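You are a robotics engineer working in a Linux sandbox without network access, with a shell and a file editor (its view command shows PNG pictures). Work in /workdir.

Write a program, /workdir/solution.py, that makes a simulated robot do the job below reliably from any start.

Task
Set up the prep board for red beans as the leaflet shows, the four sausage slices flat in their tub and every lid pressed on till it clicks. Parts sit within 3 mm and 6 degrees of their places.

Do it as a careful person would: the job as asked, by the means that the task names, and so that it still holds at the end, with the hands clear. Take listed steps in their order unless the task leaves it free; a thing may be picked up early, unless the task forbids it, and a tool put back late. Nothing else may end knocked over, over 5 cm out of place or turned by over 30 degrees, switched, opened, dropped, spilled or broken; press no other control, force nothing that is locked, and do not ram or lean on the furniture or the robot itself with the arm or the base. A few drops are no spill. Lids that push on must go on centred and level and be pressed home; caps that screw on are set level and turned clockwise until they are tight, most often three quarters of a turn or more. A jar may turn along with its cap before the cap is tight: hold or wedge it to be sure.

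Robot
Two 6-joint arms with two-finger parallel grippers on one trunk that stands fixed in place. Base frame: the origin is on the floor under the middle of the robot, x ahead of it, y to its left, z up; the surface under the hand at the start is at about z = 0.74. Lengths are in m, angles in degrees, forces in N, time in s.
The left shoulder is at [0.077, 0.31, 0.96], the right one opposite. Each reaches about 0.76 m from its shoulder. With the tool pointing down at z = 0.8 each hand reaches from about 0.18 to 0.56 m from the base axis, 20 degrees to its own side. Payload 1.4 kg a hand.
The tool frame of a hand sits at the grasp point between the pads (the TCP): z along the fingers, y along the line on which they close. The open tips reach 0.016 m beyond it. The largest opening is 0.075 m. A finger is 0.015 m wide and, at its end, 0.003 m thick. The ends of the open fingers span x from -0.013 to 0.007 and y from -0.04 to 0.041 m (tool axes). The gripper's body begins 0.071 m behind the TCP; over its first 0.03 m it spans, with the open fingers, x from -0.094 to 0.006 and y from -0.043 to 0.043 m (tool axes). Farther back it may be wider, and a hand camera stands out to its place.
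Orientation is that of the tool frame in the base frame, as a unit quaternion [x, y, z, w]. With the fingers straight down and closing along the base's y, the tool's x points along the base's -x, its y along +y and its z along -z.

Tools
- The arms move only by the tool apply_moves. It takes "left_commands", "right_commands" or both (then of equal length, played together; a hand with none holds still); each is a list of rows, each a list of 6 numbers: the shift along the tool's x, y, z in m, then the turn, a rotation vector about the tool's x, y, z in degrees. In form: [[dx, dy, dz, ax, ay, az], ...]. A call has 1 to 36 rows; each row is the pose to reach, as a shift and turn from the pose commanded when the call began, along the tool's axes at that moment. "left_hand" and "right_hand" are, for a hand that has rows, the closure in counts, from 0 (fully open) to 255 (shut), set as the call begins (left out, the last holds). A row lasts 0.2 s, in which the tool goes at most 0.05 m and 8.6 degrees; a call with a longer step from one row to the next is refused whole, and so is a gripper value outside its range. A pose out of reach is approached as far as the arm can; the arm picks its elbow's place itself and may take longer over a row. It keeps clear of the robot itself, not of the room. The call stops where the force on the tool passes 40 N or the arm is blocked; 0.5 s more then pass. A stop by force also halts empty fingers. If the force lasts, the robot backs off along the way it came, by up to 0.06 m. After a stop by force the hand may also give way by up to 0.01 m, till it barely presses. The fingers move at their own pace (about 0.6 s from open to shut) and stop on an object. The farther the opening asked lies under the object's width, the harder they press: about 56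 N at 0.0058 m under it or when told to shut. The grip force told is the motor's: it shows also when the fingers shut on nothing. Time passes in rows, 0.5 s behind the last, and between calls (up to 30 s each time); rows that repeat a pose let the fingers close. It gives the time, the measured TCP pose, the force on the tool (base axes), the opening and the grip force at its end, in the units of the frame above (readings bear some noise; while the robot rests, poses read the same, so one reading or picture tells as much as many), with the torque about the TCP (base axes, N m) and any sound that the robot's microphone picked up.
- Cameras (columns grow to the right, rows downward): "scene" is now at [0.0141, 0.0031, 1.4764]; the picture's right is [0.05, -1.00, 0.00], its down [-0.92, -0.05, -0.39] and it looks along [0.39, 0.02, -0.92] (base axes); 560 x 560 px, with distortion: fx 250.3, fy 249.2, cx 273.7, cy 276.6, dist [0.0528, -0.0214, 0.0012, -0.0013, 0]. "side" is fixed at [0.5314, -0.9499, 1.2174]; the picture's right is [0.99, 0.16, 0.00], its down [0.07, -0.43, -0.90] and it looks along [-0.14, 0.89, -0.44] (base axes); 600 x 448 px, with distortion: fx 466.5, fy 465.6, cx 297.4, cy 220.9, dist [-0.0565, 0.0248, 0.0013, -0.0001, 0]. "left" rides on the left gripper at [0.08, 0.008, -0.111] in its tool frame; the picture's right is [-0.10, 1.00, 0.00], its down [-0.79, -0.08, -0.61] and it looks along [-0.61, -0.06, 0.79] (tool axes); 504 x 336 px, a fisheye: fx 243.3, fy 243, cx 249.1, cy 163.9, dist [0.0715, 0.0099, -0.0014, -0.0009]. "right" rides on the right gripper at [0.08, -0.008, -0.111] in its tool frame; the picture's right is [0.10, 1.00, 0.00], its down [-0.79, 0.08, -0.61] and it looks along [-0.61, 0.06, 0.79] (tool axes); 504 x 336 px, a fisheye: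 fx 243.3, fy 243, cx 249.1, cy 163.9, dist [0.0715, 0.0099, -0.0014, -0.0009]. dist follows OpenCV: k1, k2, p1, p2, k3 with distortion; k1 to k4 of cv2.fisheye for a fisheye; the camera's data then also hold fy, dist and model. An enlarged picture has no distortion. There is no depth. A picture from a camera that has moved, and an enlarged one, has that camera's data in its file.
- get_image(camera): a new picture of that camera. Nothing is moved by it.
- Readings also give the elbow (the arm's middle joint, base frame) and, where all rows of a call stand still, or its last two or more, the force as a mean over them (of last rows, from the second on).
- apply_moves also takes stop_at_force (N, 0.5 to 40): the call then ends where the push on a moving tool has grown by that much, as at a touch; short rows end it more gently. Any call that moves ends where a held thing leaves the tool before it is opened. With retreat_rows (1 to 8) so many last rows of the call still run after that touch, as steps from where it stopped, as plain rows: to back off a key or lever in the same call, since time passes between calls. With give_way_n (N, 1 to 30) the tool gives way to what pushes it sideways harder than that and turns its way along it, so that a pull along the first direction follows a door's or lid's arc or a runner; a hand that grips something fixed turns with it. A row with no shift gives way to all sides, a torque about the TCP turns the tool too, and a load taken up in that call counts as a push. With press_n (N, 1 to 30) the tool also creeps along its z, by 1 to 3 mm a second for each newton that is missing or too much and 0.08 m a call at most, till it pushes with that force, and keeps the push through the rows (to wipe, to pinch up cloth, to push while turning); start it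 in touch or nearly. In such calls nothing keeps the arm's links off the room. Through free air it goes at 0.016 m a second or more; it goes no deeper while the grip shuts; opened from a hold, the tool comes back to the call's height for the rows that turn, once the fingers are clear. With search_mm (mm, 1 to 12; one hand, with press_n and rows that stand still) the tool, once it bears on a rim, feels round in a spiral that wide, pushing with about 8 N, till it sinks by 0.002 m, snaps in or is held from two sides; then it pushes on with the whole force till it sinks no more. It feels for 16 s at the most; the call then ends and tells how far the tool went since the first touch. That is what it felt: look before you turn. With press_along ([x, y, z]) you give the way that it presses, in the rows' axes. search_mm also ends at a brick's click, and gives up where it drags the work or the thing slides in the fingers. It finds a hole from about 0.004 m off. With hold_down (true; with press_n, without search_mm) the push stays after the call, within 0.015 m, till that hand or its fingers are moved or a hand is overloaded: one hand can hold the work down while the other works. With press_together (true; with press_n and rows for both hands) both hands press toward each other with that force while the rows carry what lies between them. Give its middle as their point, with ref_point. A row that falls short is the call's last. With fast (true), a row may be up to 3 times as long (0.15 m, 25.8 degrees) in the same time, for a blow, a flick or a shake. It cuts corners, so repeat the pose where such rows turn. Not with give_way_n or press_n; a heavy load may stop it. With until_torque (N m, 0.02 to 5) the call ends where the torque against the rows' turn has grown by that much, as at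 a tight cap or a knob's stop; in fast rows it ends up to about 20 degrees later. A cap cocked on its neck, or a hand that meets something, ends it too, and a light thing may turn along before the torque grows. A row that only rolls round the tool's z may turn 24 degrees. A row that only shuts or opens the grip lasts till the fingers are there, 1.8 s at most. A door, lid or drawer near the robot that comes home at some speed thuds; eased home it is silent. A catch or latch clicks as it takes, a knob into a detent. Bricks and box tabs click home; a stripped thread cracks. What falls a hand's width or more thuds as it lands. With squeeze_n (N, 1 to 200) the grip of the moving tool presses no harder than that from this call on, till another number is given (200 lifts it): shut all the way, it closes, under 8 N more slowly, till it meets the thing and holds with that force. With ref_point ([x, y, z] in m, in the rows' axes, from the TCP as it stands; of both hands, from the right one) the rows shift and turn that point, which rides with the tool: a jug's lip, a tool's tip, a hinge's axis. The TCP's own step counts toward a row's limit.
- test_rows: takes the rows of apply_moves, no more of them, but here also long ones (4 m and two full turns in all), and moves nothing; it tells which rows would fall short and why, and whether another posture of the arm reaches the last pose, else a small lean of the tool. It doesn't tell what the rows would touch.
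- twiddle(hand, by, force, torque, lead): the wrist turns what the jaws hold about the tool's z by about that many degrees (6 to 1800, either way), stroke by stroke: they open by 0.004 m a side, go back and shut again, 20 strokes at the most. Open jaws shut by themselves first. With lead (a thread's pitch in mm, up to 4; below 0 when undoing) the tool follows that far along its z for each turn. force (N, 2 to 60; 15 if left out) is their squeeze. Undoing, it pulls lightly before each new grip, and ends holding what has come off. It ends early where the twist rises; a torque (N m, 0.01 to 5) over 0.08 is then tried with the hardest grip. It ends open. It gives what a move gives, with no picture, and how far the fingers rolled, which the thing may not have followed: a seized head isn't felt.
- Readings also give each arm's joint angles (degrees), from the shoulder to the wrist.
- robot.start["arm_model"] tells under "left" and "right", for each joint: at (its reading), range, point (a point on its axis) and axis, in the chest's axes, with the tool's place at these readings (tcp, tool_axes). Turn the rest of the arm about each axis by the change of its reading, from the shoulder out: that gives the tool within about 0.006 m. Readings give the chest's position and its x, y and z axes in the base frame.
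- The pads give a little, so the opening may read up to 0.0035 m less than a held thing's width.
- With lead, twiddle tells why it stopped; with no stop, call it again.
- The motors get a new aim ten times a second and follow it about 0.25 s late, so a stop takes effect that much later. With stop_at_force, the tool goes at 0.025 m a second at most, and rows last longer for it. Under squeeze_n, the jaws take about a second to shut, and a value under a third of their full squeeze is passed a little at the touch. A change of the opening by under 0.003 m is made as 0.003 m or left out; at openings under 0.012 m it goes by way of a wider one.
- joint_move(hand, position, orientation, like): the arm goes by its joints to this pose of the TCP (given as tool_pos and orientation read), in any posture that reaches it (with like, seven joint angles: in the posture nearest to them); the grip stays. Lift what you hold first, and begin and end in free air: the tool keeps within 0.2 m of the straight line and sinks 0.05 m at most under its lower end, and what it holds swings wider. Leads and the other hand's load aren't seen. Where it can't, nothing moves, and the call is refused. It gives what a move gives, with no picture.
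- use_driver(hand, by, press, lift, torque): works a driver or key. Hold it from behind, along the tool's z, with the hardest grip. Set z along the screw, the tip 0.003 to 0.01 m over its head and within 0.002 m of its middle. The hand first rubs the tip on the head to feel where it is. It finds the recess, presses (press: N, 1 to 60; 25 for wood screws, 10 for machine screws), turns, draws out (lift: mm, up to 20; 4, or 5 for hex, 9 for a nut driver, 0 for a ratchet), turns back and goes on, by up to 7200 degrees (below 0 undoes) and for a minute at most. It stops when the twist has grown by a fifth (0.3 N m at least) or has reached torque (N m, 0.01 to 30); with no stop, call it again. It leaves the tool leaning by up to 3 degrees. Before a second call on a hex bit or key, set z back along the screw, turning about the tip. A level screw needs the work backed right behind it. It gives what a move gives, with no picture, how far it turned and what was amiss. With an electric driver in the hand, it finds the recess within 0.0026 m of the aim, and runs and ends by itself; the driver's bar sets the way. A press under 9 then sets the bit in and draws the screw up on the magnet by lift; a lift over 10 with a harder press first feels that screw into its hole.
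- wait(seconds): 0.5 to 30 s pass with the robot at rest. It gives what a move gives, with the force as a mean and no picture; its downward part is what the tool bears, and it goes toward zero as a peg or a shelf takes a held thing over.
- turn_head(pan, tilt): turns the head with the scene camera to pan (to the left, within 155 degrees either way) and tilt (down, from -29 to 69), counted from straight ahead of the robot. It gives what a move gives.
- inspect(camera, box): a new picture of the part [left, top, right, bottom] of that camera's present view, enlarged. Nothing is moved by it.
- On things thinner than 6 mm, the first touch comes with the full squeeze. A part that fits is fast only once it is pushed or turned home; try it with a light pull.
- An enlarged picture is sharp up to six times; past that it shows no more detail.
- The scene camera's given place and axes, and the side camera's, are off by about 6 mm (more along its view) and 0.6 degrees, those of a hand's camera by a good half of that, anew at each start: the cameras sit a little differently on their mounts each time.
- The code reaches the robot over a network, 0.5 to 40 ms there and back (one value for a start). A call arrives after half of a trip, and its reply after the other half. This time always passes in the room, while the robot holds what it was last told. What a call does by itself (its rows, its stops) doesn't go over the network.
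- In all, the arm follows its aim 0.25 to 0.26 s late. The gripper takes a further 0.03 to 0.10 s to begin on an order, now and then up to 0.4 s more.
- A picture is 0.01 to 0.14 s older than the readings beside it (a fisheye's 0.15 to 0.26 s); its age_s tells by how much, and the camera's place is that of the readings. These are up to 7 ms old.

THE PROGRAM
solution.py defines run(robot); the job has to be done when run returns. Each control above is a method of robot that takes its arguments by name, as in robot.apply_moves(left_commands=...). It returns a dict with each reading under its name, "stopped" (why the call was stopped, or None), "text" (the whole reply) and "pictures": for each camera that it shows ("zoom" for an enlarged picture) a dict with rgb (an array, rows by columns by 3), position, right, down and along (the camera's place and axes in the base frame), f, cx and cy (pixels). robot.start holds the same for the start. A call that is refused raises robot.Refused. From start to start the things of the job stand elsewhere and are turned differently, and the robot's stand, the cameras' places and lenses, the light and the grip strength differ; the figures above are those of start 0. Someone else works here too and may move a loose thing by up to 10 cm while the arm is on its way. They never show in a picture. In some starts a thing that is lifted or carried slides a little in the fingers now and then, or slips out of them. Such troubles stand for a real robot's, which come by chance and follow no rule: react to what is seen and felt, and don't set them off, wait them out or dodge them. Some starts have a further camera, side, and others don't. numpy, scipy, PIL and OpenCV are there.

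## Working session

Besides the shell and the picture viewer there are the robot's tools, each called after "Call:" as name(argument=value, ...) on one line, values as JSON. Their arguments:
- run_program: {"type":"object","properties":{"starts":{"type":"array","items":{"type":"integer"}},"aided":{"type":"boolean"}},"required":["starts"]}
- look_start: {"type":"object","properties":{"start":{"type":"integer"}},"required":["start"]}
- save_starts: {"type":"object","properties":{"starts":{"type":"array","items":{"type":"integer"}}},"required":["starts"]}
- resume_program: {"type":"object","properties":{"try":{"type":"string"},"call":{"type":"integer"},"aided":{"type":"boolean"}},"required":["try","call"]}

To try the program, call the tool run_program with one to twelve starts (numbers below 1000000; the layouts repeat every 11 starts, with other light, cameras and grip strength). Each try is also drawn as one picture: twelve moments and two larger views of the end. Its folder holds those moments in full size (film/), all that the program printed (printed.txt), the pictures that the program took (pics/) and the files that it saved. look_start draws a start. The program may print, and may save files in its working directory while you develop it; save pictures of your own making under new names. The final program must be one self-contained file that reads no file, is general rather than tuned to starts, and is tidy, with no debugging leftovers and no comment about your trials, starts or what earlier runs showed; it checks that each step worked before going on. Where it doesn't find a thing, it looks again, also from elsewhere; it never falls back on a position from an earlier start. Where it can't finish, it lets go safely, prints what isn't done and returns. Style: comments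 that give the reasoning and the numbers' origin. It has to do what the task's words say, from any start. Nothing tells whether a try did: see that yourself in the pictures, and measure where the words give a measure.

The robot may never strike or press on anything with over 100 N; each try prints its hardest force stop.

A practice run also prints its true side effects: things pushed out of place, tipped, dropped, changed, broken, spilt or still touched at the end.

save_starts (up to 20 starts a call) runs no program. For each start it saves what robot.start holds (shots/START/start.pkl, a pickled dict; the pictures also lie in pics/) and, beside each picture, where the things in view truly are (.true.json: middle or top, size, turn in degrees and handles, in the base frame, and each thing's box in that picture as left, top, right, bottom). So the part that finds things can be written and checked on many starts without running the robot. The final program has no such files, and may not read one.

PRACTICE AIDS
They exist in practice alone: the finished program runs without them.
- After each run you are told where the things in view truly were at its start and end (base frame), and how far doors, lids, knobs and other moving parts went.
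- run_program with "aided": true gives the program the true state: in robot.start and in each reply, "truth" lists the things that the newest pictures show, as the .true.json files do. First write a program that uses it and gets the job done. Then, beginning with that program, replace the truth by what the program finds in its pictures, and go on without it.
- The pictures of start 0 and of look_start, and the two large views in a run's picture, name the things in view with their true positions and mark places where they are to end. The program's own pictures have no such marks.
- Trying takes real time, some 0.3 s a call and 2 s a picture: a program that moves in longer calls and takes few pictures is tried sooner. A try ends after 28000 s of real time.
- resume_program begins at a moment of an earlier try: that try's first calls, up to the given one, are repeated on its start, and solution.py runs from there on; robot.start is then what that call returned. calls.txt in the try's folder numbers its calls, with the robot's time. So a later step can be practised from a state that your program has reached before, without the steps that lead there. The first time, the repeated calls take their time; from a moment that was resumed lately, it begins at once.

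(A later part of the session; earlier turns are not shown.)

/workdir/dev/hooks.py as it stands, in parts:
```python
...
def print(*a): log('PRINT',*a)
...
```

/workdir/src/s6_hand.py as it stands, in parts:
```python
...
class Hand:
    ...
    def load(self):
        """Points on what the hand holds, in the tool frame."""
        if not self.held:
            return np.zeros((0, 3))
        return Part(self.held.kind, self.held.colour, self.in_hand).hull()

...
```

```bash
cd /workdir; cat src/s6_hand.py; cat dev/hooks.py dev/sm.py dev/ed.py dev/lib.py
```

```text
# ---------------------------------------------------------------------------
# Driving an arm
# ---------------------------------------------------------------------------

# Steps per row of 0.2 s; apply_moves allows 0.05 m and 8.6 degrees.
BRISK, GENTLE, CREEP = 0.035, 0.01, 0.003
ROW_TURN = 7 * DEG
MOST_ROWS = 36


class Trouble(Exception):
    """A step has not gone as planned."""


class Hand:
    """One arm with its gripper and camera. All poses given to it are true ones."""

    def __init__(self, robot, side):
        self.robot, self.side = robot, side
        self.calibration = Calibration(side)
        self.mount, self.mount_doubt = camera_mount(side), spread(0.003, 0.35 * DEG)
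        self.held, self.in_hand, self.suspected = None, None, None
        self.clicks = 0
        self.read(robot.start)
        self.command = self.reading

    def read(self, reply):
        side = self.side
        self.reply = reply
        self.reading = Pose(reply[f'{side}_tool_pos'], Rotation.from_quat(reply[f'{side}_orientation']).as_matrix())
        self.opening = reply[f'{side}_width']
        self.force = np.array(reply.get(f'{side}_mean force', reply[f'{side}_contact_force']))
        self.clicks += any(word in str(reply.get('heard')) for word in ('snap', 'click'))

    @property
    def pose(self):
        return self.calibration.true_pose(self.reading)

    @property
    def load(self):
        """Points on what the hand holds, in the tool frame."""
        if not self.held:
            return np.zeros((0, 3))
        return Part(self.held.kind, self.held.colour, self.in_hand).hull()

    @property
    def business_end(self):
        """The held part's foot, or else the fingertips, in the tool frame."""
        return self.in_hand.p if self.held else np.array([0, 0, TIP])

    def command_for(self, pose, push=(0, 0, 0)):
        """The command that brings the tool to a pose, where it pushes with the force push.

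        The joints yield, the wrist's above all, so that a deeper aim alone would also push
        sideways. Each joint is aimed off by just what it will yield to that force."""
        q = self.calibration.confine(self.calibration.joints_for(pose))
        frames = arm_frames(self.side, q)
        tip = frames[-1].world(self.business_end)
        levers = np.array([np.cross(frame.R[:, axis], tip - frame.p) for frame, axis in zip(frames, JOINT_AXES)])
        return arm_frames(self.side, self.calibration.confine(q + levers @ push / JOINT_STIFFNESS))[-1]

    def send(self, commands, opening=None, pace=BRISK, rest=2, lag=math.inf, **options):
        """Goes through commanded poses in straight lines, at most pace a row, and stays for rest rows.

        With stop_at_force it returns whether it touched something. Any other stop is
        trouble, and so is ending over lag short of the command."""
        poses = [self.command]
        for end in commands:
            start = poses[-1]
            step = start.step_to(end)
            count = math.ceil(max(norm(step[:3]) / pace, norm(step[3:]) / ROW_TURN, 1e-9))
            poses += [start.toward(end, (i + 1) / count) for i in range(count)]
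        poses = poses[1:] + poses[-1:] * rest
        if opening is not None:
            options[f'{self.side}_hand'] = int(round(255 * (1 - opening / FULL_OPENING)))
        for first in range(0, len(poses), MOST_ROWS):
            batch = poses[first:first + MOST_ROWS]
            steps = [self.command.inverse() @ pose for pose in batch]
            rows = [[*step.p, *np.degrees(rotvec(step.R))] for step in steps]
            self.read(self.robot.apply_moves(**{f'{self.side}_commands': rows}, **options))
            reason = self.reply['stopped']
            if reason:
                # The reply tells where a stop has left the robot's command.
                way = [a.toward(b, share) for a, b in zip([self.command] + batch, batch)
                       for share in np.linspace(0, 1, 21)]
                self.command = self.reading if 'the measured one' in reason else min(way, key=self.distance)
                if 'as much as was asked' in reason:
                    return True
                raise self.stall(reason.split(';')[0])
            self.command = batch[-1]
            if self.distance(self.command) > lag:
                # A row out of reach is the call's last, and the reply doesn't tell.
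                self.command = min(batch, key=self.distance)
                raise self.stall('falls short')
        return False

    def stall(self, what):
        """The trouble of a stop. Near the end of the elbow's or the wrist's range, that is cut shorter."""
        q, (low, high) = solve_arm(self.side, self.reading), self.calibration.ranges()
        spare = min(q[2] - low[2], high[3] - q[3])
        if spare < 8 * DEG:
            self.calibration.caution = min(self.calibration.caution + max(0.0, spare) + 4 * DEG, 12 * DEG)
        return Trouble(f'the {self.side} hand {what}')

    def distance(self, command):
        return norm(command.step_to(self.reading) * (1, 1, 1, 0.1, 0.1, 0.1))

    def follow(self, poses, pace=BRISK, **options):
        return self.send([self.command_for(pose) for pose in poses], pace=pace, lag=0.022, **options)

    def arrive(self, route, opening):
        """Follows a route through free air, and waits till the camera can take a sharp picture."""
        # A picture is up to 0.26 s old, so the soft wrist has to be at rest well before it.
        self.follow(route, rest=5, opening=opening)
        # Its weight holds the hand up to 6 mm off; any more, and the command on record is wrong.
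        if norm(self.reading.p - self.command.p) > 0.009:
            self.command = Pose(self.reading.p, self.command.R)
            self.follow(route[-1:], rest=5)

    def settle(self, pose, tolerance, pace=GENTLE, **options):
        """Goes to a pose close by, or till it meets something; returns how far above the pose it ends.

        Friction and weight hold the arm a little off its command. Rows count from that
        command, so shifting it on record leads all later ones on. An ever smaller part
        of the miss will do; with all of it, the sticking joints would hunt."""
        miss = pose.world(self.business_end) - self.pose.world(self.business_end)
        for share in (0.6, 0.5, 0.3, 0.3, 0):
            touched = self.follow([pose], pace, **options)
            before, miss = miss, pose.world(self.business_end) - self.pose.world(self.business_end)
            if touched:
                # Friction alone can feel like a touch, but then the hand gets farther next time.
                if norm(miss) < 0.0045 or norm(miss - before) < 0.002:
                    break
            elif norm(miss * (1, 1, 0.5)) < tolerance:
                break
            else:
                self.command = self.command.shifted(-share * np.clip(miss, -0.005, 0.005))
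        return -miss[2]

    def lower(self, pose, force):
        """Lowers the held part till it stands; returns how far above pose that is."""
        return self.settle(pose.shifted(-0.0015 * UP), math.inf, CREEP, stop_at_force=force) - 0.0015

    def press(self, touch, most):
        """Pushes straight down ever harder from the pose touch, till a click is heard or the force is most."""
        free, clicks = self.force, self.clicks
        push, felt, way = np.zeros(3), np.zeros(3), [self.command_for(touch)]
        for _ in range(14):
            push -= np.r_[np.clip(-0.5 * felt[:2], -2, 2), min(5.0, most + 1 - felt[2])]
            way.append(self.command_for(touch, push))
            self.send(way[-1:], pace=0.005, rest=3)
            felt = self.force - free
            slid = norm(self.pose.world(self.business_end) - touch.world(self.business_end)) > 0.018
            if slid or self.clicks > clicks or max(felt[2], self.force[2] - 3) > most:
                break
        self.send(way[::-1])

    def stroke(self, poses, force):
        """Rests the fingertips on something with this force and draws it along through the poses."""
        self.send([self.command_for(poses[0], -force * UP)], pace=CREEP)
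        self.send([self.command_for(pose, -force * UP) for pose in poses[1:]], pace=0.004)
        self.send([self.command_for(poses[-1].shifted(UP * 0.005))], pace=0.005)

    def carrying(self, axes, foot):
        """The tool pose, with about these axes, at which the held part stands upright at foot."""
        level = swing(axes @ self.in_hand.R[:, 2], UP) @ axes
        return Pose(foot - level @ self.in_hand.p, level)

    def grip(self, opening, rows=4, **options):
        """Moves the fingers and waits till they stand still, since they may begin late."""
        self.send([], opening, rest=rows, **options)
        for _ in range(4):
            before = self.opening
            if abs(before - opening) < 0.003:
                return
            self.send([])
            if abs(self.opening - before) < 0.0008:
                return

    def has_lost_hold(self):
        return abs(self.opening - 2 * self.held.radius) > 0.008

    def picture(self, point=None, half=140):
        """The whole picture, or an enlarged one of half pixels round a point."""
        if point is None:
            picture = self.robot.get_image(camera=self.side)['pictures'][self.side]
        else:
            lens = View(self.robot.start['pictures'][self.side], self.pose @ self.mount)
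            middle = np.clip(lens.project(point), half, lens.size - half)
            box = [int(v) for v in np.r_[middle - half, middle + half]]
            picture = self.robot.inspect(camera=self.side, box=box)['pictures']['zoom']
        return View(picture)

    def see_fingers(self, view):
        """Refines the camera's place on the hand from the open fingers in a view."""
        view.pose = self.mount
        reach = 0.004 + 20 * math.sqrt(self.mount_doubt[0, 0])
        fit = Fit(view, {Fingers(self.opening): FIXED}, [], self.mount_doubt, reach)
        if fit.overall > 0.6:
            self.mount, self.mount_doubt = view.pose, fit.doubt[view] + spread(0.0002, 0)
        return fit.overall > 0.6

    def place_view(self, view, scene, point, boldness):
        """Fits the view's camera and the things in it to each other, and learns from that.

        Returns the fit, or None if the things aren't there as expected, or would put
        the camera over boldness standard deviations from where it should be."""
        view.pose, doubt = self.calibration.expect(self.reading, self.mount)
        tool = view.pose @ self.mount.inverse()
        hide_gripper(view, tool, self.opening, 0.012 + 4 * math.sqrt(self.mount_doubt[0, 0]))
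        if self.held:
            self.held.pose = tool @ self.in_hand
            view.hide(self.held.hull(0.002), 0)
        # So near, the hand's own shadow and the insides of things upset the expected contrasts.
        view.leniency = 0.4
        scene.anchor()
        others = [thing for thing in scene.things if thing is not self.held]
        things = [thing for thing in others if thing.kind != 'leaflet']
        before = [thing.pose for thing in things]
        blur = math.sqrt(np.trace(doubt[3:, 3:]) + (np.trace(doubt[:3, :3]) + 0.003 ** 2) / norm(point - view.pose.p) ** 2)
        fit = Fit(view, {thing: thing.doubt for thing in things}, others, doubt, min(2 * blur, 12 * DEG))
        shift = self.calibration.expected.step_to(view.pose)
        plausible = shift @ np.linalg.solve(doubt, shift) < boldness ** 2
        good = fit.overall > 0.45 and fit.points_on_edge >= 25 and plausible
        for thing, pose in zip(things, before):
            # From over 0.3 m off, the head has seen it better.
            if not good or fit.support[thing] < 0.4 or fit.seen[thing] < 0.2 or norm(pose.p - view.pose.p) > 0.3:
                thing.pose = pose
        if not good:
            return None
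        self.calibration.learn(self.reading, self.mount, view.pose, fit.doubt[view])
        return fit

    def see_held(self, view, scene):
        """Finds how the held part sits in the fingers; returns how much of its outline agrees.

        That is known to a millimetre, or else the part has slid. Edges behind it can
        feign a slide, so one is only suspected till a second view shows the same."""
        part, tool = self.held, view.pose @ self.mount.inverse()
        view.usable[:] = 1
        hide_gripper(view, tool, self.opening, 0.012)
        axes = np.kron(np.eye(2), tool.R)

        def attempt(slide, turn, reach):
            # The flat pads keep it centred and square; it can slide, and turn about their line.
            part.pose = tool @ self.in_hand
            doubt = spread((slide, min(slide, 0.001), slide), (0.4 * DEG, turn, 0.4 * DEG))
            fit = Fit(view, {part: axes @ doubt @ axes.T}, scene.things, FIXED, reach)
            return fit.support[part], tool.inverse() @ part.pose

        support, in_hand = attempt(0.001, 0.8 * DEG, 0)
        earlier, self.suspected = self.suspected, None
        if support < 0.7:
            slid = max(attempt(0.004, 5 * DEG, 2 * DEG), attempt(0.008, 12 * DEG, 5 * DEG), key=lambda pair: pair[0])
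            if slid[0] > max(0.55, support + 0.15):
                if earlier and (np.abs(earlier.step_to(slid[1])) < np.repeat((0.002, 3 * DEG), 3)).all():
                    support, in_hand = slid
                else:
                    self.suspected = slid[1]
        if support > 0.35 and not self.suspected:
            self.in_hand = in_hand
        part.pose = tool @ self.in_hand
        return support
import pickle,time as _time
np.set_printoptions(precision=4,suppress=True,linewidth=200)
MM=np.array([1e3,1e3,1e3,1/DEG,1/DEG,1/DEG])
LOG=open('log.txt','w'); REC=[]; N=[0]; VIEWS=[]
_print=print
def log(*a): _print(f'[{N[0]}]',*a,file=LOG,flush=True)
def r1(v,k=1): return np.round(np.asarray(v,float),k).tolist()
class Spy:
    def __init__(s,robot): s._r=robot; s.start=robot.start; s.Refused=robot.Refused
    def __getattr__(s,n):
        f=getattr(s._r,n)
        def g(**k):
            r=f(**k); N[0]+=1
            if 'truth' in r and r['truth']: TRUTH[:]=r['truth']; track(r['truth'])
            if r.get('heard') and n!='apply_moves': log('HEARD',n,r['heard'])
            return r
        return g
TRUTH=[]; KNOWN=[]; JOB=[None]
def track(T):
    # logs true moves of things that no hand holds
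    for t in T:
        c=np.array(t['centre']); same=[k for k in KNOWN if k['name']==t['name']]
        k=min(same,key=lambda k:norm(np.array(k['centre'])-c)) if same else None
        if k is None or norm(np.array(k['centre'])-c)>.003 or abs((k.get('tilt') or 0)-(t.get('tilt') or 0))>8:
            j=JOB[0]; held=j and j.out and j.out.held
            if held and norm(j.out.pose.p-c)<.05:
                continue
            if N[0]>12: log('   TRUE new place',t['name'],t['centre'],'tilt',t.get('tilt'),'nearest old',k and k['centre'])
            if k is not None and t['name'] not in('tub lid','thick sausage slice'): KNOWN.remove(k)
            KNOWN.append(t)
def save(view,things,others,name,scale=1.5):
    im=cv2.resize(view.rgb,None,fx=scale,fy=scale,interpolation=cv2.INTER_CUBIC)[...,::-1].copy()
    tr=Trace(view,things,others); f,c,v=tr.measure(2.0)
    for u,ff,cc,vv in zip(tr.pixels,f,c,v):
        if vv: cv2.circle(im,tuple((((u+.5)*scale-.5)*8).astype(int)),8,(255,255,0) if cc>.2 and abs(ff)<1.2 else (255,0,255),-1,shift=3)
    cv2.putText(im,name,(5,20),0,.7,(0,0,255),2); cv2.imwrite(name+'.jpg',im)
def wrapm(cls,name,after=None,before=None):
    f=getattr(cls,name)
    def g(self,*a,**k):
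        if before: before(self,*a,**k)
        r=f(self,*a,**k)
        if after: after(self,r,*a,**k)
        return r
    setattr(cls,name,g)
def _send(h,r,commands,opening=None,*a,**k):
    rp=h.reply; extra=[l for l in rp['text'].split('\n') if l.split(':')[0].strip() not in rp and 'truth' not in l[:12] and not l.startswith(('head','stopped'))]
    log(f"  {h.side[0]} send n={len(commands)} t={rp['time']} {k or ''} op={opening} z={h.pose.p[2]:.4f} err={r1((commands[-1] if commands else h.command).step_to(h.reading)*MM)} F={r1(h.force)} w={h.opening} g={rp[h.side+'_grip_force']}",'TOUCH' if r else '',*[e[:200] for e in extra],*[f'{k}={rp[k]}' for k in rp if 'sound' in k or 'heard' in k])
    if commands: REC.append((N[0],h.side,commands[-1].p,commands[-1].R,h.reading.p,h.reading.R,h.force,rp[h.side+'_ft_torque'],rp[h.side+'_joint angles'],r))
wrapm(Hand,'send',_send)
def _pv(h,f,view,scene,point,bold):
    log('  view',None if f is None else (round(float(f.overall),2),f.points_on_edge),'corr',r1(h.calibration.expected.step_to(view.pose)*MM),'' if f is None else {str(t):round(float(f.support[t]),2) for t in f.things if f.seen[t]>.4 and (f.support[t]<.5 or norm(t.pose.p-point)<.045)})
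    for t in scene.parts:
        if t is not h.held and norm(t.middle-point)<.02: log('   target',t,true_err(t,scene))
    if not h.held: save(view,[t for t in scene.things if t.kind!='leaflet'],scene.things,f'v{N[0]:04d}')
wrapm(Hand,'place_view',_pv)
def _sh0(h,view,scene): h._ih=h.in_hand
def _sh(h,r,view,scene):
    log('  held',h.held,round(float(r),2),'SUSPECT '+str(r1(h._ih.step_to(h.suspected)*MM)) if h.suspected else '','change',r1(h._ih.step_to(h.in_hand)*MM),'lean',round(h.held.pose.lean/DEG,1),'foot',h.held.pose.p,true_err(h.held,scene))
    save(view,[t for t in scene.things if t.kind!='leaflet'],scene.things,f'v{N[0]:04d}')
wrapm(Hand,'see_held',_sh,_sh0)
wrapm(Hand,'see_fingers',lambda h,r,v:log('  fingers',r,r1(camera_mount(h.side).step_to(h.mount)*MM)))
def desc(st): return f"{st.hand.side} tilt {round(st.hold.tilt/DEG)} bite {st.hold.bite*1e3:.0f} rel {round(wrap(st.heading-bearing(st.hand.side,st.foot)[0])/DEG)} at {st.foot} r={bearing(st.hand.side,st.foot)[1]:.3f} cost {st.cost:.1f}"
for _n in ('take','set_down','seat','fill_in','put_on','press_home'):
    if hasattr(Job,_n): wrapm(Job,_n,None,lambda j,st,*a,_n=_n,**k:log(_n.upper(),*a,desc(st) if isinstance(st,Stance) else st))
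wrapm(Job,'draw_in',None,lambda j,d,p:log('DRAW_IN',p,p.pose.p,d.hand.side,d.pull))
wrapm(Job,'examine',lambda j,r,p:log('  examined',p,desc(r[0]),'support',round(float(r[1]),2),'lean',round(p.pose.lean/DEG),true_err(p,j.scene)))
wrapm(Hand,'stroke',None,lambda h,p,f:log('  STROKE',f))
wrapm(Job,'seek',None,lambda j,p:log('SEEK',p))
wrapm(Hand,'lower',lambda h,r,*a:log('  lower',h.held,'left',r1(r*1e3)))
wrapm(Scene,'forget',None,lambda sc,p:log('FORGET',p,p.pose.p,p in sc.placed))
def _rv(sc,view):
    pickle.dump(dict(n=N[0],png=cv2.imencode('.png',view.rgb)[1],usable=cv2.imencode('.png',view.usable.astype(np.uint8))[1],focal=view.focal,centre=view.centre,pose=(view.pose.p,view.pose.R),parts=[None if p.pose is None else (p.pose.p,p.pose.R,p.doubt) for p in sc.all_parts],placed=[sc.all_parts.index(p) for p in sc.placed],board=(sc.board.pose.p,sc.board.pose.R,sc.board.doubt),leaflet=sc.leaflet and (sc.leaflet.pose.p,sc.leaflet.pose.R),wall=sc.wall,truth=list(KNOWN)),open(f'head{N[0]:04d}.pkl','wb'))
wrapm(Scene,'review',lambda sc,r,v:r and log('  REVIEW doubts',[str(p) for p in r]),_rv)
def print(*a): log('PRINT',*a)
for _n in ('survey','first_survey'):
    wrapm(Job,_n,lambda j,r,*a,_n=_n,**k:log(_n.upper(),len(j.scene.parts),'missing',[str(p) for p in j.scene.all_parts if p.pose is None]))
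def dump(j):
    pickle.dump(REC,open('rec.pkl','wb'))

NAMES={('tub','yellow'):'celery tub',('tub','green'):'pepper tub',('tub','white'):'onion tub',('tub','red'):'sausage tub',('jar','orange'):'cajun seasoning jar',('jar','black'):'black pepper jar',('jar','yellow'):'bouillon jar',('jar','brown'):'thyme jar',('slice','meat'):'thick sausage slice'}
TB=[None]
def true_of(part,scene):
    b=[t for t in TRUTH if t['name']=='prep board']
    if b: TB[0]=Pose(np.array(b[0]['centre'])+[0,0,.011],rot_z(b[0]['yaw']*DEG))
    if TB[0] is None: return None
    M=scene.board.pose@TB[0].inverse()
    c=[(M.world(t['centre']),t) for t in TRUTH if t['name']==NAMES.get((part.kind,part.colour),'tub lid' if part.kind=='lid' else '')]
    return min(c,key=lambda a:norm(a[0]-part.middle)) if c else None
def true_err(part,scene):
    c=true_of(part,scene)
    return '' if c is None else f"| est-true {r1((part.middle-c[0])*1e3)} tilt {c[1].get('tilt')}"
def _keep(h,view,scene,point,bold):
    st=dict(n=N[0],png=cv2.imencode('.png',view.rgb)[1],lens={k:getattr(view,k) for k in('focal','centre','model','dist')},side=h.side,point=point,reading=(h.reading.p,h.reading.R),mount=(h.mount.p,h.mount.R),mount_doubt=h.mount_doubt,opening=h.opening,
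      cal=(h.calibration.state.copy(),h.calibration.doubt.copy(),h.calibration.last_view.p,h.calibration.last_view.R),held=scene.all_parts.index(h.held) if h.held else None,in_hand=(h.in_hand.p,h.in_hand.R) if h.held else None,
      parts=[None if p.pose is None else (p.pose.p,p.pose.R,p.doubt) for p in scene.all_parts],board=(scene.board.pose.p,scene.board.pose.R,scene.board.doubt),leaflet=scene.leaflet and (scene.leaflet.pose.p,scene.leaflet.pose.R),wall=scene.wall,truth=list(TRUTH))
    with open('views.pkl','ab') as f: pickle.dump(st,f)
wrapm(Hand,'place_view',None,_keep)

def run(robot):
    j=JOB[0]=Job(Spy(robot))
    try: j.work(); j.withdraw(); j.report()
    except Exception as e:
        import traceback; log(traceback.format_exc()); _print('CRASH',repr(e)[:200])
    finally:
        dump(j); log('END',[str(p) for p in j.scene.all_parts[1:] if not j.scene.is_done(p)])
# short summary of runs
import sys,re,glob
for d in sys.argv[1:]:
  for d in sorted(glob.glob(f'/workdir/runs/{d}*')):
    L=open(d+'/log.txt').read().split('\n'); print('==',d.split('/')[-1],L[-2][:200])
    o=[]
    for l in L:
        n=l.split(' ')[0]
        if re.search('PRINT|FORGET|SEEK|SUSPECT|REVIEW|Traceback|Error|HEARD',l): o.append(l[:75])
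        elif 'STROKE' in l or 'DRAW_IN' in l: o.append(n+l.split()[1][:4])
        elif 'examined' in l: o.append(n+'ex '+l.split()[2][:3]+' '+re.search(r'support (\S+ lean \d+)',l).group(1).replace(' lean ','/')+' '+(re.search(r'tilt (\d+)$',l) or [0,'?'])[1])
        elif 'lower' in l and 'lid' in l: o.append(n+'low '+l.split()[-1])
    o=[re.sub(r' +',' ',x.replace('PRINT Trouble: the','T').replace('Not done','ND')) for x in o if 'Not done' not in x]
    print('; '.join(o)[:1300])
def edit(path,*pairs):
    s=open(path).read()
    for a,b in pairs:
        assert s.count(a)==1,(path,s.count(a),a)
        s=s.replace(a,b)
    open(path,'w').write(s)
def between(path,a,b,new):
    s=open(path).read(); assert s.count(a)==1,(a,s.count(a)); i=s.index(a); j=s.index(b,i+1) if b else len(s)
    open(path,'w').write(s[:i]+new+s[j:])
import glob,pickle,json,sys,time
for _f in sorted(glob.glob('/workdir/src/s*.py')): exec(compile(open(_f).read(),_f,'exec'))
np.set_printoptions(precision=4,suppress=True,linewidth=200)
NAMES={'celery tub':('tub','yellow'),'pepper tub':('tub','green'),'onion tub':('tub','white'),'sausage tub':('tub','red'),'cajun seasoning jar':('jar','orange'),'black pepper jar':('jar','black'),'bouillon jar':('jar','yellow'),'thyme jar':('jar','brown'),'thick sausage slice':('slice','meat')}
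def truth_things(s):
    T={}
    for f in glob.glob(f'/workdir/shots/{s}/pics/*.true.json'):
        for t in json.load(open(f))['things']: T[(t['name'],tuple(t['centre']))]=t
    out=[]
    for t in T.values():
        c=np.array(t['centre'])
        if t['name']=='prep board': out.insert(0,Board(Pose(c+[0,0,.011],rot_z(t['yaw']*DEG))))
        elif t['name'] in NAMES: out.append(Part(*NAMES[t['name']],Pose(c-[0,0,t['size'][2]/2])))
    return out
def draw(view,things,others=None,scale=2,reach=2.0):
    im=cv2.resize((view.rgb*(0.6+0.4*view.usable[...,None])).astype(np.uint8),None,fx=scale,fy=scale,interpolation=cv2.INTER_CUBIC)[...,::-1].copy()
    tr=Trace(view,things,others or things); f,c,v=tr.measure(reach)
    for u,ff,cc,vv in zip(tr.pixels,f,c,v):
        if vv: cv2.circle(im,tuple((((u+.5)*scale-.5)*8).astype(int)),8,(255,255,0) if cc>.2 and abs(ff)<1.2 else (255,0,255),-1,shift=3)
    return im
def grid(ims,cols,name):
    h=max(i.shape[0] for i in ims); w=max(i.shape[1] for i in ims); o=np.zeros((h*((len(ims)-1)//cols+1),w*cols,3),np.uint8)
    for k,i in enumerate(ims): o[k//cols*h:k//cols*h+i.shape[0],k%cols*w:k%cols*w+i.shape[1]]=i
    cv2.imwrite(f'/workdir/pics/{name}.png',o)
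def views(d):
    out=[]
    with open(f'/workdir/runs/{d}/views.pkl','rb') as f:
        while True:
            try: out.append(pickle.load(f))
            except EOFError: return out
```

```bash
cd /workdir; cat src/s7_job.py
```

```text
# ---------------------------------------------------------------------------
# The job
# ---------------------------------------------------------------------------

# Soft food dents from 7 N on; the plastic parts weigh under 1 N.
SQUEEZE = {'tub': 15, 'jar': 15, 'lid': 15, 'slice': 4}
# Push fits take up to about 25 N; the robot stops by itself at 40 N.
LID_FORCE = 32
# Enough for the fingertips to carry a part along on the table, and short of denting a slice.
DRAG_FORCE = {'lid': 5, 'slice': 3.3}
# If all goes well, a part takes up to four moves: two stopovers, placing and pressing.
MOST_MOVES, MOST_DRAGS, MOST_SETBACKS = 15, 4, 30


class Job:

    def __init__(self, robot):
        self.robot = robot
        self.scene = Scene()
        self.hands = [Hand(robot, side) for side in SIDES]
        self.out = None  # the hand that is over the table
        self.stance = None  # the last one that it took up
        self.moves, self.drags, self.rescues, self.presses = (collections.Counter() for _ in range(4))

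    # --- Getting about -----------------------------------------------------

    def travel(self, hand, goal, opening=None):
        """Brings a hand above goal, the other one out of its way first."""
        if self.out not in (None, hand):
            self.park()
        self.out = hand
        route = plan_route(hand, goal, Room(self.scene, [hand.held]))
        if not route:
            raise Trouble(f'the {hand.side} hand has no free way to {goal.p.round(3)}')
        here = hand.pose
        if route[0].p[2] > here.p[2] + 0.002:
            # Slowly out of the narrow first, and the fingers move only once they are clear.
            hand.follow([here.shifted(UP * min(rise, route[0].p[2] - here.p[2]))
                         for rise in (0.004, 0.01, 0.02, 0.04, 1)], rest=0)
        hand.arrive(route[1:], opening)

    def park(self):
        if self.out:
            self.travel(self.out, parked(self.out.side))
            self.out = None

    # --- Looking -----------------------------------------------------------

    def head_view(self):
        """The head's whole picture, and a sharper one of the table made of three enlargements."""
        robot = self.robot
        whole = View(robot.get_image(camera='scene')['pictures']['scene'])
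        pictures = []
        for y in (0.41, 0, -0.41):
            corners = whole.project(np.array([(x, y + dy, z) for x, z in ((0.22, TABLE_Z), (0.83, 0.8))
                                              for dy in (-0.27, 0.27)]))
            box = np.r_[np.maximum(corners.min(0), 0), np.minimum(corners.max(0), whole.size)]
            pictures.append(robot.inspect(camera='scene', box=[int(v) for v in box])['pictures']['zoom'])
        return whole, stitch(pictures)

    def first_survey(self):
        scene = self.scene
        for hand in self.hands:
            hand.send(joint_sweep(hand.side, hand.reading, parked(hand.side)), FULL_OPENING)
        for pan, tilt in ((0, 58), (0, 50), (10, 62), (-10, 62)):
            self.robot.turn_head(pan=pan, tilt=tilt)
            self.robot.wait(seconds=0.5)
            whole, view = self.head_view()
            table = table_tone(view)
            scene.board, scene.leaflet = find_board(view, table), find_leaflet(view, table)
            if scene.board:
                scene.wall = find_wall(whole)
                return scene.search(view)
        raise Trouble('the prep board is not to be seen')

    def survey(self):
        self.park()
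        _, view = self.head_view()
        for part in self.scene.review(view):
            # Among the others on the board the head may miss it, so a hand looks closer.
            if part not in self.scene.placed or not self.confirm(part):
                self.scene.forget(part)
        self.scene.search(view)

    def stand_over(self, hand, azimuth, distance, z, turn, tilt):
        """Brings the hand over the table and returns the point under it. Angles count toward its own side."""
        mirror = SIDES[hand.side] * DEG
        point = arm_base(hand.side) * (1, 1, 0) + rot_z(azimuth * mirror) @ (distance, 0, z)
        self.travel(hand, Pose(point, tool_axes((azimuth + turn) * mirror, tilt * DEG)), FULL_OPENING)
        return np.r_[point[:2], TABLE_Z]

    def calibrate(self, hand):
        """Three views from unlike postures tell the joints' errors apart."""
        for posture in ((-35, 0.40, 0.93, 0, 15), (-30, 0.42, 0.90, 40, 10), (-15, 0.48, 0.90, -25, 35)):
            point = self.stand_over(hand, *posture)
            hand.see_fingers(hand.picture(hand.pose.p, 100))
            hand.place_view(hand.picture(), self.scene, point, 8)

    def seek(self, part):
        """Looks for a part with the head, then with the hands, which see behind things."""
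        self.survey()
        for turn, hand, azimuth in itertools.product((0, -40, 40), self.hands, (-40, -15, 10)):
            if part.pose is not None:
                return
            point = self.stand_over(hand, azimuth, 0.38, 0.97, turn, 20)
            view = hand.picture()
            hand.place_view(view, self.scene, point, 8)
            self.scene.search(view)

    def look(self, hand, target, point, half=140):
        """Takes a picture round a point, where the target has to be unless it is hidden, and learns from it."""
        for boldness in (5, 10, 10):
            view = hand.picture(point, half) if half else hand.picture()
            fit = hand.place_view(view, self.scene, point, boldness)
            there = target is None or fit and (fit.support[target] > 0.3 or fit.seen[target] < 0.12)
            if hand.held:
                hand.see_held(view, self.scene)
            if there and not hand.suspected:
                break
            # From a little higher there are other things in front and behind.
            hand.follow([hand.pose.shifted(UP * 0.02)], rest=5)
        hand.suspected = None
        if not there:
            raise Trouble(f'the {target} is not where it was')
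        return view

    def examine(self, part):
        """Brings an empty hand over a part that is in its place, and fits the part to its view.

        Returns the stance, with the fingertips on the part, and the share of its outline that agrees."""
        scene = self.scene
        room = Room(scene, [part, scene.host(part)] + scene.slices)
        options = by_cost(Stance(hand, Hold(part, tilt, 0.0, 0.0), part.pose.p, room, 0.0)
                          for hand in self.hands for tilt in TILTS if tilt > 0)
        if not options:
            raise Trouble(f'no hand gets at the {part}')
        stance = self.stance = min(options, key=lambda option: option.cost + 0.3 * (option.hand is not self.out))
        self.travel(stance.hand, stance.tool(part.pose.p).shifted(UP * 0.035), FULL_OPENING)
        view = self.look(stance.hand, scene.board, part.top)
        poses, doubt = [part.pose], part.doubt
        if part.kind == 'lid' and part not in scene.clicked:
            # Set on over 3 mm off, a lid rides on the rim with one side, and leans 12 degrees to the other.
            poses += [part.pose.nudged(np.r_[0.004 * low + 0.002 * UP, 12 * DEG * axis]) for low, axis in zip(*ring(8))]
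            doubt = spread(0.0012, (1.5 * DEG, 1.5 * DEG, 0))
        fits = []
        for part.pose in poses:
            fits.append((Fit(view, {part: doubt}, scene.things, FIXED, 0).support[part], part.pose))
        support, part.pose = max(fits, key=lambda pair: pair[0] - 0.3 * pair[1].lean)
        return stance, support

    def confirm(self, part):
        return self.examine(part)[1] > 0.35

    # --- Handling ----------------------------------------------------------

    def take(self, stance, part):
        hand, opening, depth = stance.hand, approach_opening(part), stance.hold.depth
        self.stance = stance
        self.travel(hand, stance.tool(part.pose.p), opening)
        for half in (0, 140, 140, 140):
            self.look(hand, part, part.middle, half)
            hover = stance.tool(part.pose.p).shifted(UP * (depth + 0.012))
            if half and norm(hover.p - hand.pose.p) < 0.005:
                break
            hand.settle(hover, 0.003, rest=3)
        grasp = stance.tool(part.pose.p)
        hand.settle(grasp.shifted(UP * (depth + 0.005)), 0.0018)
        if hand.settle(grasp, 0.0015, 0.005, stop_at_force=8) > 0.45 * depth:
            raise Trouble(f'the fingers did not get down round the {part}')
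        hand.held, hand.in_hand = part, hand.pose.inverse() @ part.pose
        hand.grip(0, 7, squeeze_n=SQUEEZE[part.kind])
        # Closing, the fingers push it to their middle.
        hand.in_hand = hand.pose.inverse() @ part.pose
        hand.in_hand.p[1] = 0
        if abs(hand.opening - 2 * part.radius) > 0.005:
            hand.grip(opening)
            hand.held = None
            raise Trouble(f'the fingers did not close on the {part}')

    def line_up(self, stance, target, aim, height):
        """Brings the held part level to this height over aim(), which pictures of the target refine.

        Returns the tool's pose with the part at the aim."""
        hand, part = stance.hand, stance.hand.held
        axes = stance.tool(aim()).R
        self.travel(hand, hand.carrying(axes, aim()))
        self.look(hand, target, aim(), 0)
        for _ in range(3):
            hand.settle(hand.carrying(axes, aim() + UP * (height + 0.006)), 0.003, rest=3)
            self.look(hand, target, aim())
            if norm((part.pose.p - aim())[:2]) < 0.004 and part.pose.lean < 2.5 * DEG:
                break
        hand.settle(hand.carrying(axes, aim() + UP * height), 0.0009, CREEP)
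        return hand.carrying(axes, aim())

    def let_go(self, hand, opening):
        part = hand.held
        if hand.has_lost_hold():
            raise Trouble(f'the {part} has left the fingers')
        hand.grip(opening)
        part.pose = Pose((hand.pose @ hand.in_hand).p)
        hand.held = None

    def set_down(self, stance):
        hand, part = stance.hand, stance.hand.held
        axes = stance.tool(stance.foot).R
        self.travel(hand, hand.carrying(axes, stance.foot))
        self.look(hand, None, stance.foot, 0)
        down = hand.carrying(axes, stance.foot)
        hand.settle(down.shifted(UP * 0.012), 0.002)
        hand.lower(down, 5)
        self.let_go(hand, approach_opening(part))
        part.pose.p[2], part.doubt = TABLE_Z, on_table(0.003)

    def seat(self, stance):
        hand, part, board = stance.hand, stance.hand.held, self.scene.board
        for _ in range(3):
            down = self.line_up(stance, board, lambda: board.seat(part), Board.DEPTH + 0.004)
            if hand.lower(down, 8) < Board.DEPTH / 2:
                return self.let_go(hand, release_opening(part))
        raise Trouble(f'the {part} does not go into its recess')

    def fill_in(self, stance):
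        hand, part = stance.hand, stance.hand.held
        tub = self.scene.host(part)
        down = self.line_up(stance, tub, lambda: tub.top, 0.005)
        # Opened inside the tub's mouth, the fingertips would take hold of it.
        tips = down.world([(x, y, TIP) for x in (-0.0045, 0.007) for y in (-0.02, 0.02)])[:, 2].min()
        hand.settle(down.shifted(UP * (tub.top[2] + 0.0045 - tips)), 0.0009, CREEP)
        self.let_go(hand, release_opening(part))
        if hand.opening < release_opening(part) - 0.002:
            hand.grip(hand.opening - 0.006)

    def put_on(self, stance):
        hand, lid, scene = stance.hand, stance.hand.held, self.scene
        clicks = hand.clicks
        down = self.line_up(stance, scene.host(lid), lambda: scene.goal(lid), LID_RESTING + 0.003)
        hand.lower(down, 6)
        self.let_go(hand, release_opening(lid))
        self.presses[lid] = 0
        if hand.clicks > clicks:
            scene.clicked.append(lid)

    def press_home(self, lid):
        """Presses on the lid's middle with the shut fingertips; held by its rim, it would slip first."""
        scene = self.scene
        self.presses[lid] += 1
        stance, support = self.examine(lid)
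        if support < 0.35 and self.presses[lid] == 1:
            raise Trouble(f'the {lid} is not to be seen on its tub')
        if self.presses[lid] > 4:
            # It is taken off and put on anew.
            scene.placed.remove(lid)
            lid.doubt = spread(0.002, (2 * DEG, 2 * DEG, 0))
            return
        hand, clicks = stance.hand, stance.hand.clicks
        touch = stance.tool(scene.goal(lid))
        hand.grip(0, squeeze_n=40)
        hand.settle(touch.shifted(UP * 0.009), 0.0015)
        try:
            if lid.pose.lean > 5 * DEG or self.presses[lid] > 1:
                # Rubbed round in a circle, a lid that rides on the rim drops over it.
                round_trip = [touch.shifted(0.012 * radial) for radial in np.roll(ring(8)[0], 3 * self.presses[lid], 0)]
                hand.stroke([touch] + round_trip + [round_trip[0], touch], 2.5)
            if lid.pose.lean > 5 * DEG and self.presses[lid] < 3:
                return  # It is looked at again before it is pressed.
            hand.press(touch, LID_FORCE)
        finally:
            if hand.clicks > clicks:
                scene.clicked.append(lid)
            scene.anchor()
        if lid not in scene.clicked:
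            raise Trouble(f'the {lid} has not clicked')

    def draw_in(self, drag, part):
        hand = drag.hand
        self.drags[part] += 1
        self.travel(hand, drag.tool(part.pose.p, part.height), FULL_OPENING)
        self.look(hand, part, part.middle)
        hand.grip(0, squeeze_n=40)
        on = drag.tool(part.pose.p, part.height)
        hand.settle(on.shifted(UP * 0.012), 0.002)
        hand.stroke([on.shifted(drag.pull * share) for share in np.linspace(0, 1, 6)],
                    DRAG_FORCE[part.kind] + 0.4 * self.drags[part])
        part.pose = None
        self.survey()

    # --- The order of things -----------------------------------------------

    def carry(self, part, pick, put):
        scene = self.scene
        self.take(pick, part)
        if not put.for_good:
            return self.set_down(put)
        {'tub': self.seat, 'jar': self.seat, 'slice': self.fill_in, 'lid': self.put_on}[part.kind](put)
        scene.placed.append(part)
        scene.anchor()
        # Only four slices that all lie flat bring the last one to just under the tub's rim.
        if part.kind == 'slice' and all(map(scene.is_done, scene.slices)) and not self.confirm(part):
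            scene.forget(part)
            raise Trouble('the last slice does not lie flat on the other three')

    def advance(self, todo):
        """Makes one move that brings one of these parts on."""
        scene, hands = self.scene, self.hands
        for part in todo:
            if part in scene.placed:
                self.moves[part] += 1
                return self.press_home(part)
        for part in scene.loose:
            # From 0.68 m on, a grasp needs a straight elbow, or the camera nearly on the
            # table. Such parts are drawn in first, while little stands in the arm's way.
            drag = self.drags[part] < MOST_DRAGS and plan_drag(hands, scene, part, 0.68)
            if drag:
                return self.draw_in(drag, part)
        for part in (part for part in todo if part.pose is not None):
            move = plan_move(hands, scene, part)
            rescue = move and move[1].for_good and self.rescues[part] < 3 and plan_rescue(hands, scene, part)
            if rescue:
                self.rescues[part] += 1
                return self.carry(rescue[0], *rescue[1])
            drag = not move and self.drags[part] < MOST_DRAGS and plan_drag(hands, scene, part, 0.6)
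            if move or drag:
                self.moves[part] += 1
                return self.draw_in(drag, part) if drag else self.carry(part, *move)
        part = todo[0]
        self.moves[part] += 3
        if part.pose is None:
            return self.seek(part)
        clearing = plan_clearing(hands, scene, part)
        if not clearing:
            raise Trouble(f'there is no way to bring the {part} to its place')
        self.carry(clearing[0], *clearing[1])

    def pending(self):
        """What is left to do of the first unfinished step of the leaflet."""
        scene = self.scene
        for parts in (scene.tubs, scene.slices, scene.lids, scene.jars):
            todo = [part for part in parts if not scene.is_done(part) and self.moves[part] < MOST_MOVES
                    and scene.host(part) in scene.placed + [None]]
            if todo:
                # The hand reaches over the nearer places, so the farthest is filled first.
                return sorted(todo, key=lambda part: -min(bearing(side, scene.goal(part))[1] for side in SIDES))
        return []

    def free_hand(self):
        """Sets down on a free place whatever the hand still holds."""
        hand = self.out
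        if not hand or not hand.held:
            return
        part = hand.held
        hand.send([])
        if hand.has_lost_hold():
            hand.held, part.pose = None, None
            return
        room = Room(self.scene, [part])
        spots = free_spots(room, part)
        for spot in spots[np.argsort(norm(spots - hand.pose.p))]:
            stance = Stance(hand, self.stance.hold, spot, room, approach_opening(part))
            if stance.cost < stance.hold.cost + part.mishaps[hand.side, stance.hold.tilt] + 1:
                return self.set_down(stance)
        raise Trouble(f'there is no place to set the {part} down')

    def work(self):
        """Does the job, as far as it can be done."""
        self.first_survey()
        # The head checks on everything after each step of the leaflet, and after any trouble.
        step, setbacks, fresh = 'tub', 0, list(self.hands)
        while setbacks < MOST_SETBACKS:
            try:
                if fresh:
                    self.calibrate(fresh.pop())
                    continue
                self.free_hand()
                todo = self.pending()
                if not todo or todo[0].kind != step:
                    self.survey()
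                    todo = self.pending()
                    if not todo:
                        return
                    step = todo[0].kind
                self.advance(todo)
            except (Trouble, self.robot.Refused) as trouble:
                print(f'Trouble: {trouble}.')
                step, setbacks = None, setbacks + 1
                if self.stance:
                    self.stance.blame()

    def withdraw(self):
        """Leaves the hands empty and clear of everything."""
        for _ in range(3):
            try:
                self.free_hand()
                return self.park()
            except (Trouble, self.robot.Refused) as trouble:
                print(f'Trouble: {trouble}.')

    def report(self):
        scene = self.scene
        for part in scene.tubs + scene.slices + scene.lids + scene.jars:
            if not scene.is_done(part):
                lack = 'has not clicked' if part in scene.placed else 'is not in its place'
                print(f'Not done: the {part} {lack}.')


def run(robot):
    job = Job(robot)
    try:
        job.work()
    except (Trouble, robot.Refused, np.linalg.LinAlgError) as trouble:
        print(f'Giving up: {trouble}.')
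    job.withdraw()
    job.report()
```

```bash
cd /workdir; ls pics | head -100 | tr '\n' ' '; echo; ls start0/pics; python3 -c "
import json
d=json.load(open('start0/pics/000_scene.true.json')) if __import__('os').path.exists('start0/pics/000_scene.true.json') else json.load(open(sorted(__import__('glob').glob('shots/0/pics/*scene*.true.json'))[0]))
for k,v in d.items():
    if k!='things': print(k,v)
for t in d['things']: print(t)
"; ls runs/029_start40 | grep -v '^v0' | head -30; grep -n "yellow jar\|bouillon" runs/029_start40/log.txt | head -20
```

```text
a.png b.png grip.png lay0.png lay1.png lay2.png leaf4.png m.png m1.png parts4.png rect.png right.png 
000_left.json
000_left.png
000_right.json
000_right.png
000_scene.json
000_scene.png
000_side.json
000_side.png
time_s 0.0
{'name': 'prep board', 'centre': [0.515, 0.129, 0.751], 'size': [0.33, 0.164, 0.022], 'yaw': -91.0, 'tilt': 0, 'foot_top_z': [0.74, 0.762], 'box': [192, 202, 294, 251]}
{'name': 'celery tub', 'centre': [0.547, 0.467, 0.77], 'size': [0.054, 0.054, 0.06], 'yaw': -88.0, 'tilt': 0, 'foot_top_z': [0.74, 0.8], 'box': [134, 198, 158, 222]}
{'name': 'pepper tub', 'centre': [0.704, 0.358, 0.77], 'size': [0.054, 0.054, 0.06], 'yaw': -99.0, 'tilt': 0, 'foot_top_z': [0.74, 0.8], 'box': [177, 165, 197, 188]}
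{'name': 'onion tub', 'centre': [0.661, 0.087, 0.77], 'size': [0.054, 0.054, 0.06], 'yaw': 171.0, 'tilt': 0, 'foot_top_z': [0.74, 0.8], 'box': [252, 178, 268, 200]}
{'name': 'sausage tub', 'centre': [0.665, 0.484, 0.77], 'size': [0.054, 0.054, 0.06], 'yaw': 124.0, 'tilt': 0, 'foot_top_z': [0.74, 0.8], 'box': [138, 171, 161, 195]}
{'name': 'cajun seasoning jar', 'centre': [0.539, 0.341, 0.768], 'size': [0.036, 0.036, 0.056], 'yaw': 148.0, 'tilt': 0, 'foot_top_z': [0.74, 0.796], 'box': [175, 204, 191, 223]}
{'name': 'black pepper jar', 'centre': [0.362, 0.289, 0.768], 'size': [0.036, 0.036, 0.056], 'yaw': -154.0, 'tilt': 0, 'foot_top_z': [0.74, 0.796], 'box': [180, 251, 197, 269]}
{'name': 'bouillon jar', 'centre': [0.407, 0.439, 0.768], 'size': [0.036, 0.036, 0.056], 'yaw': 152.0, 'tilt': 0, 'foot_top_z': [0.74, 0.796], 'box': [135, 237, 154, 255]}
{'name': 'thyme jar', 'centre': [0.666, 0.206, 0.768], 'size': [0.036, 0.036, 0.056], 'yaw': 4.0, 'tilt': 0, 'foot_top_z': [0.74, 0.796], 'box': [221, 177, 233, 196]}
{'name': 'thick sausage slice', 'centre': [0.356, -0.288, 0.746], 'size': [0.038, 0.038, 0.012], 'yaw': 159.0, 'tilt': 0, 'foot_top_z': [0.74, 0.752], 'box': [365, 267, 378, 280]}
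{'name': 'thick sausage slice', 'centre': [0.357, 0.043, 0.746], 'size': [0.038, 0.038, 0.012], 'yaw': 145.0, 'tilt': 0, 'foot_top_z': [0.74, 0.752], 'box': [261, 262, 273, 275]}
{'name': 'thick sausage slice', 'centre': [0.657, -0.032, 0.746], 'size': [0.038, 0.038, 0.012], 'yaw': -80.0, 'tilt': 0, 'foot_top_z': [0.74, 0.752], 'box': [287, 191, 298, 201]}
{'name': 'thick sausage slice', 'centre': [0.357, -0.212, 0.746], 'size': [0.038, 0.038, 0.012], 'yaw': -132.0, 'tilt': 0, 'foot_top_z': [0.74, 0.752], 'box': [340, 267, 354, 278]}
{'name': 'tub lid', 'centre': [0.604, -0.127, 0.747], 'size': [0.06, 0.06, 0.014], 'yaw': -92.0, 'tilt': 0, 'foot_top_z': [0.74, 0.754], 'box': [310, 201, 328, 217]}
{'name': 'tub lid', 'centre': [0.632, -0.434, 0.747], 'size': [0.06, 0.06, 0.014], 'yaw': 105.0, 'tilt': 0, 'foot_top_z': [0.74, 0.754], 'box': [401, 198, 415, 213]}
{'name': 'tub lid', 'centre': [0.452, -0.359, 0.747], 'size': [0.06, 0.06, 0.014], 'yaw': -108.0, 'tilt': 0, 'foot_top_z': [0.74, 0.754], 'box': [380, 241, 401, 257]}
calls.txt
film
film.png
head0041.pkl
head0122.pkl
head0201.pkl
head0299.pkl
head0372.pkl
head0430.pkl
head0442.pkl
head0454.pkl
head0466.pkl
head0478.pkl
head0490.pkl
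head0502.pkl
head0514.pkl
head0526.pkl
head0538.pkl
head0550.pkl
head0562.pkl
head0574.pkl
head0586.pkl
head0598.pkl
head0625.pkl
log.txt
pics
printed.txt
rec.pkl
solution.py
views.pkl
569:[413] TAKE yellow jar left tilt 18 bite 1 rel 0 at [0.568  0.3471 0.74  ] r=0.510 cost 0.2
573:[416]   view (0.87, 180) corr [-0.6, -0.2, 1.6, -0.2, 0.1, -0.0] {'yellow jar': 0.91}
574:[416]    target yellow jar | est-true [-1.3, 3.4, -0.0] tilt 0
576:[418]   view (0.93, 71) corr [0.2, 0.2, -0.7, -0.1, 0.1, -0.0] {'yellow jar': 0.93}
577:[418]    target yellow jar | est-true [-1.5, 3.2, -0.0] tilt 0
584:[424]    TRUE new place bouillon jar [0.602, 0.381, 0.758] tilt 90 nearest old [0.565, 0.351, 0.768]
589:[430] TAKE yellow jar left tilt 24 bite 1 rel 0 at [0.5997 0.3743 0.74  ] r=0.545 cost 0.3
592:[432]    target yellow jar | est-true [-7.1, 1.8, 10.0] tilt 90
595:[434]    target yellow jar | est-true [-7.1, 1.8, 10.0] tilt 90
598:[436]    target yellow jar | est-true [-7.1, 1.8, 10.0] tilt 90
600:[437] PRINT Trouble: the yellow jar is not where it was.
603:[442] TAKE yellow jar left tilt 29 bite 1 rel 0 at [0.5997 0.3743 0.74  ] r=0.545 cost 0.5
606:[444]    target yellow jar | est-true [-7.1, 1.8, 10.0] tilt 90
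609:[446]    target yellow jar | est-true [-7.1, 1.8, 10.0] tilt 90
612:[448]    target yellow jar | est-true [-7.1, 1.8, 10.0] tilt 90
614:[449] PRINT Trouble: the yellow jar is not where it was.
617:[454] TAKE yellow jar left tilt 34 bite 2 rel 0 at [0.5997 0.3743 0.74  ] r=0.545 cost 0.6
620:[456]    target yellow jar | est-true [-7.1, 1.8, 10.0] tilt 90
623:[458]    target yellow jar | est-true [-7.1, 1.8, 10.0] tilt 90
626:[460]    target yellow jar | est-true [-7.1, 1.8, 10.0] tilt 90
```

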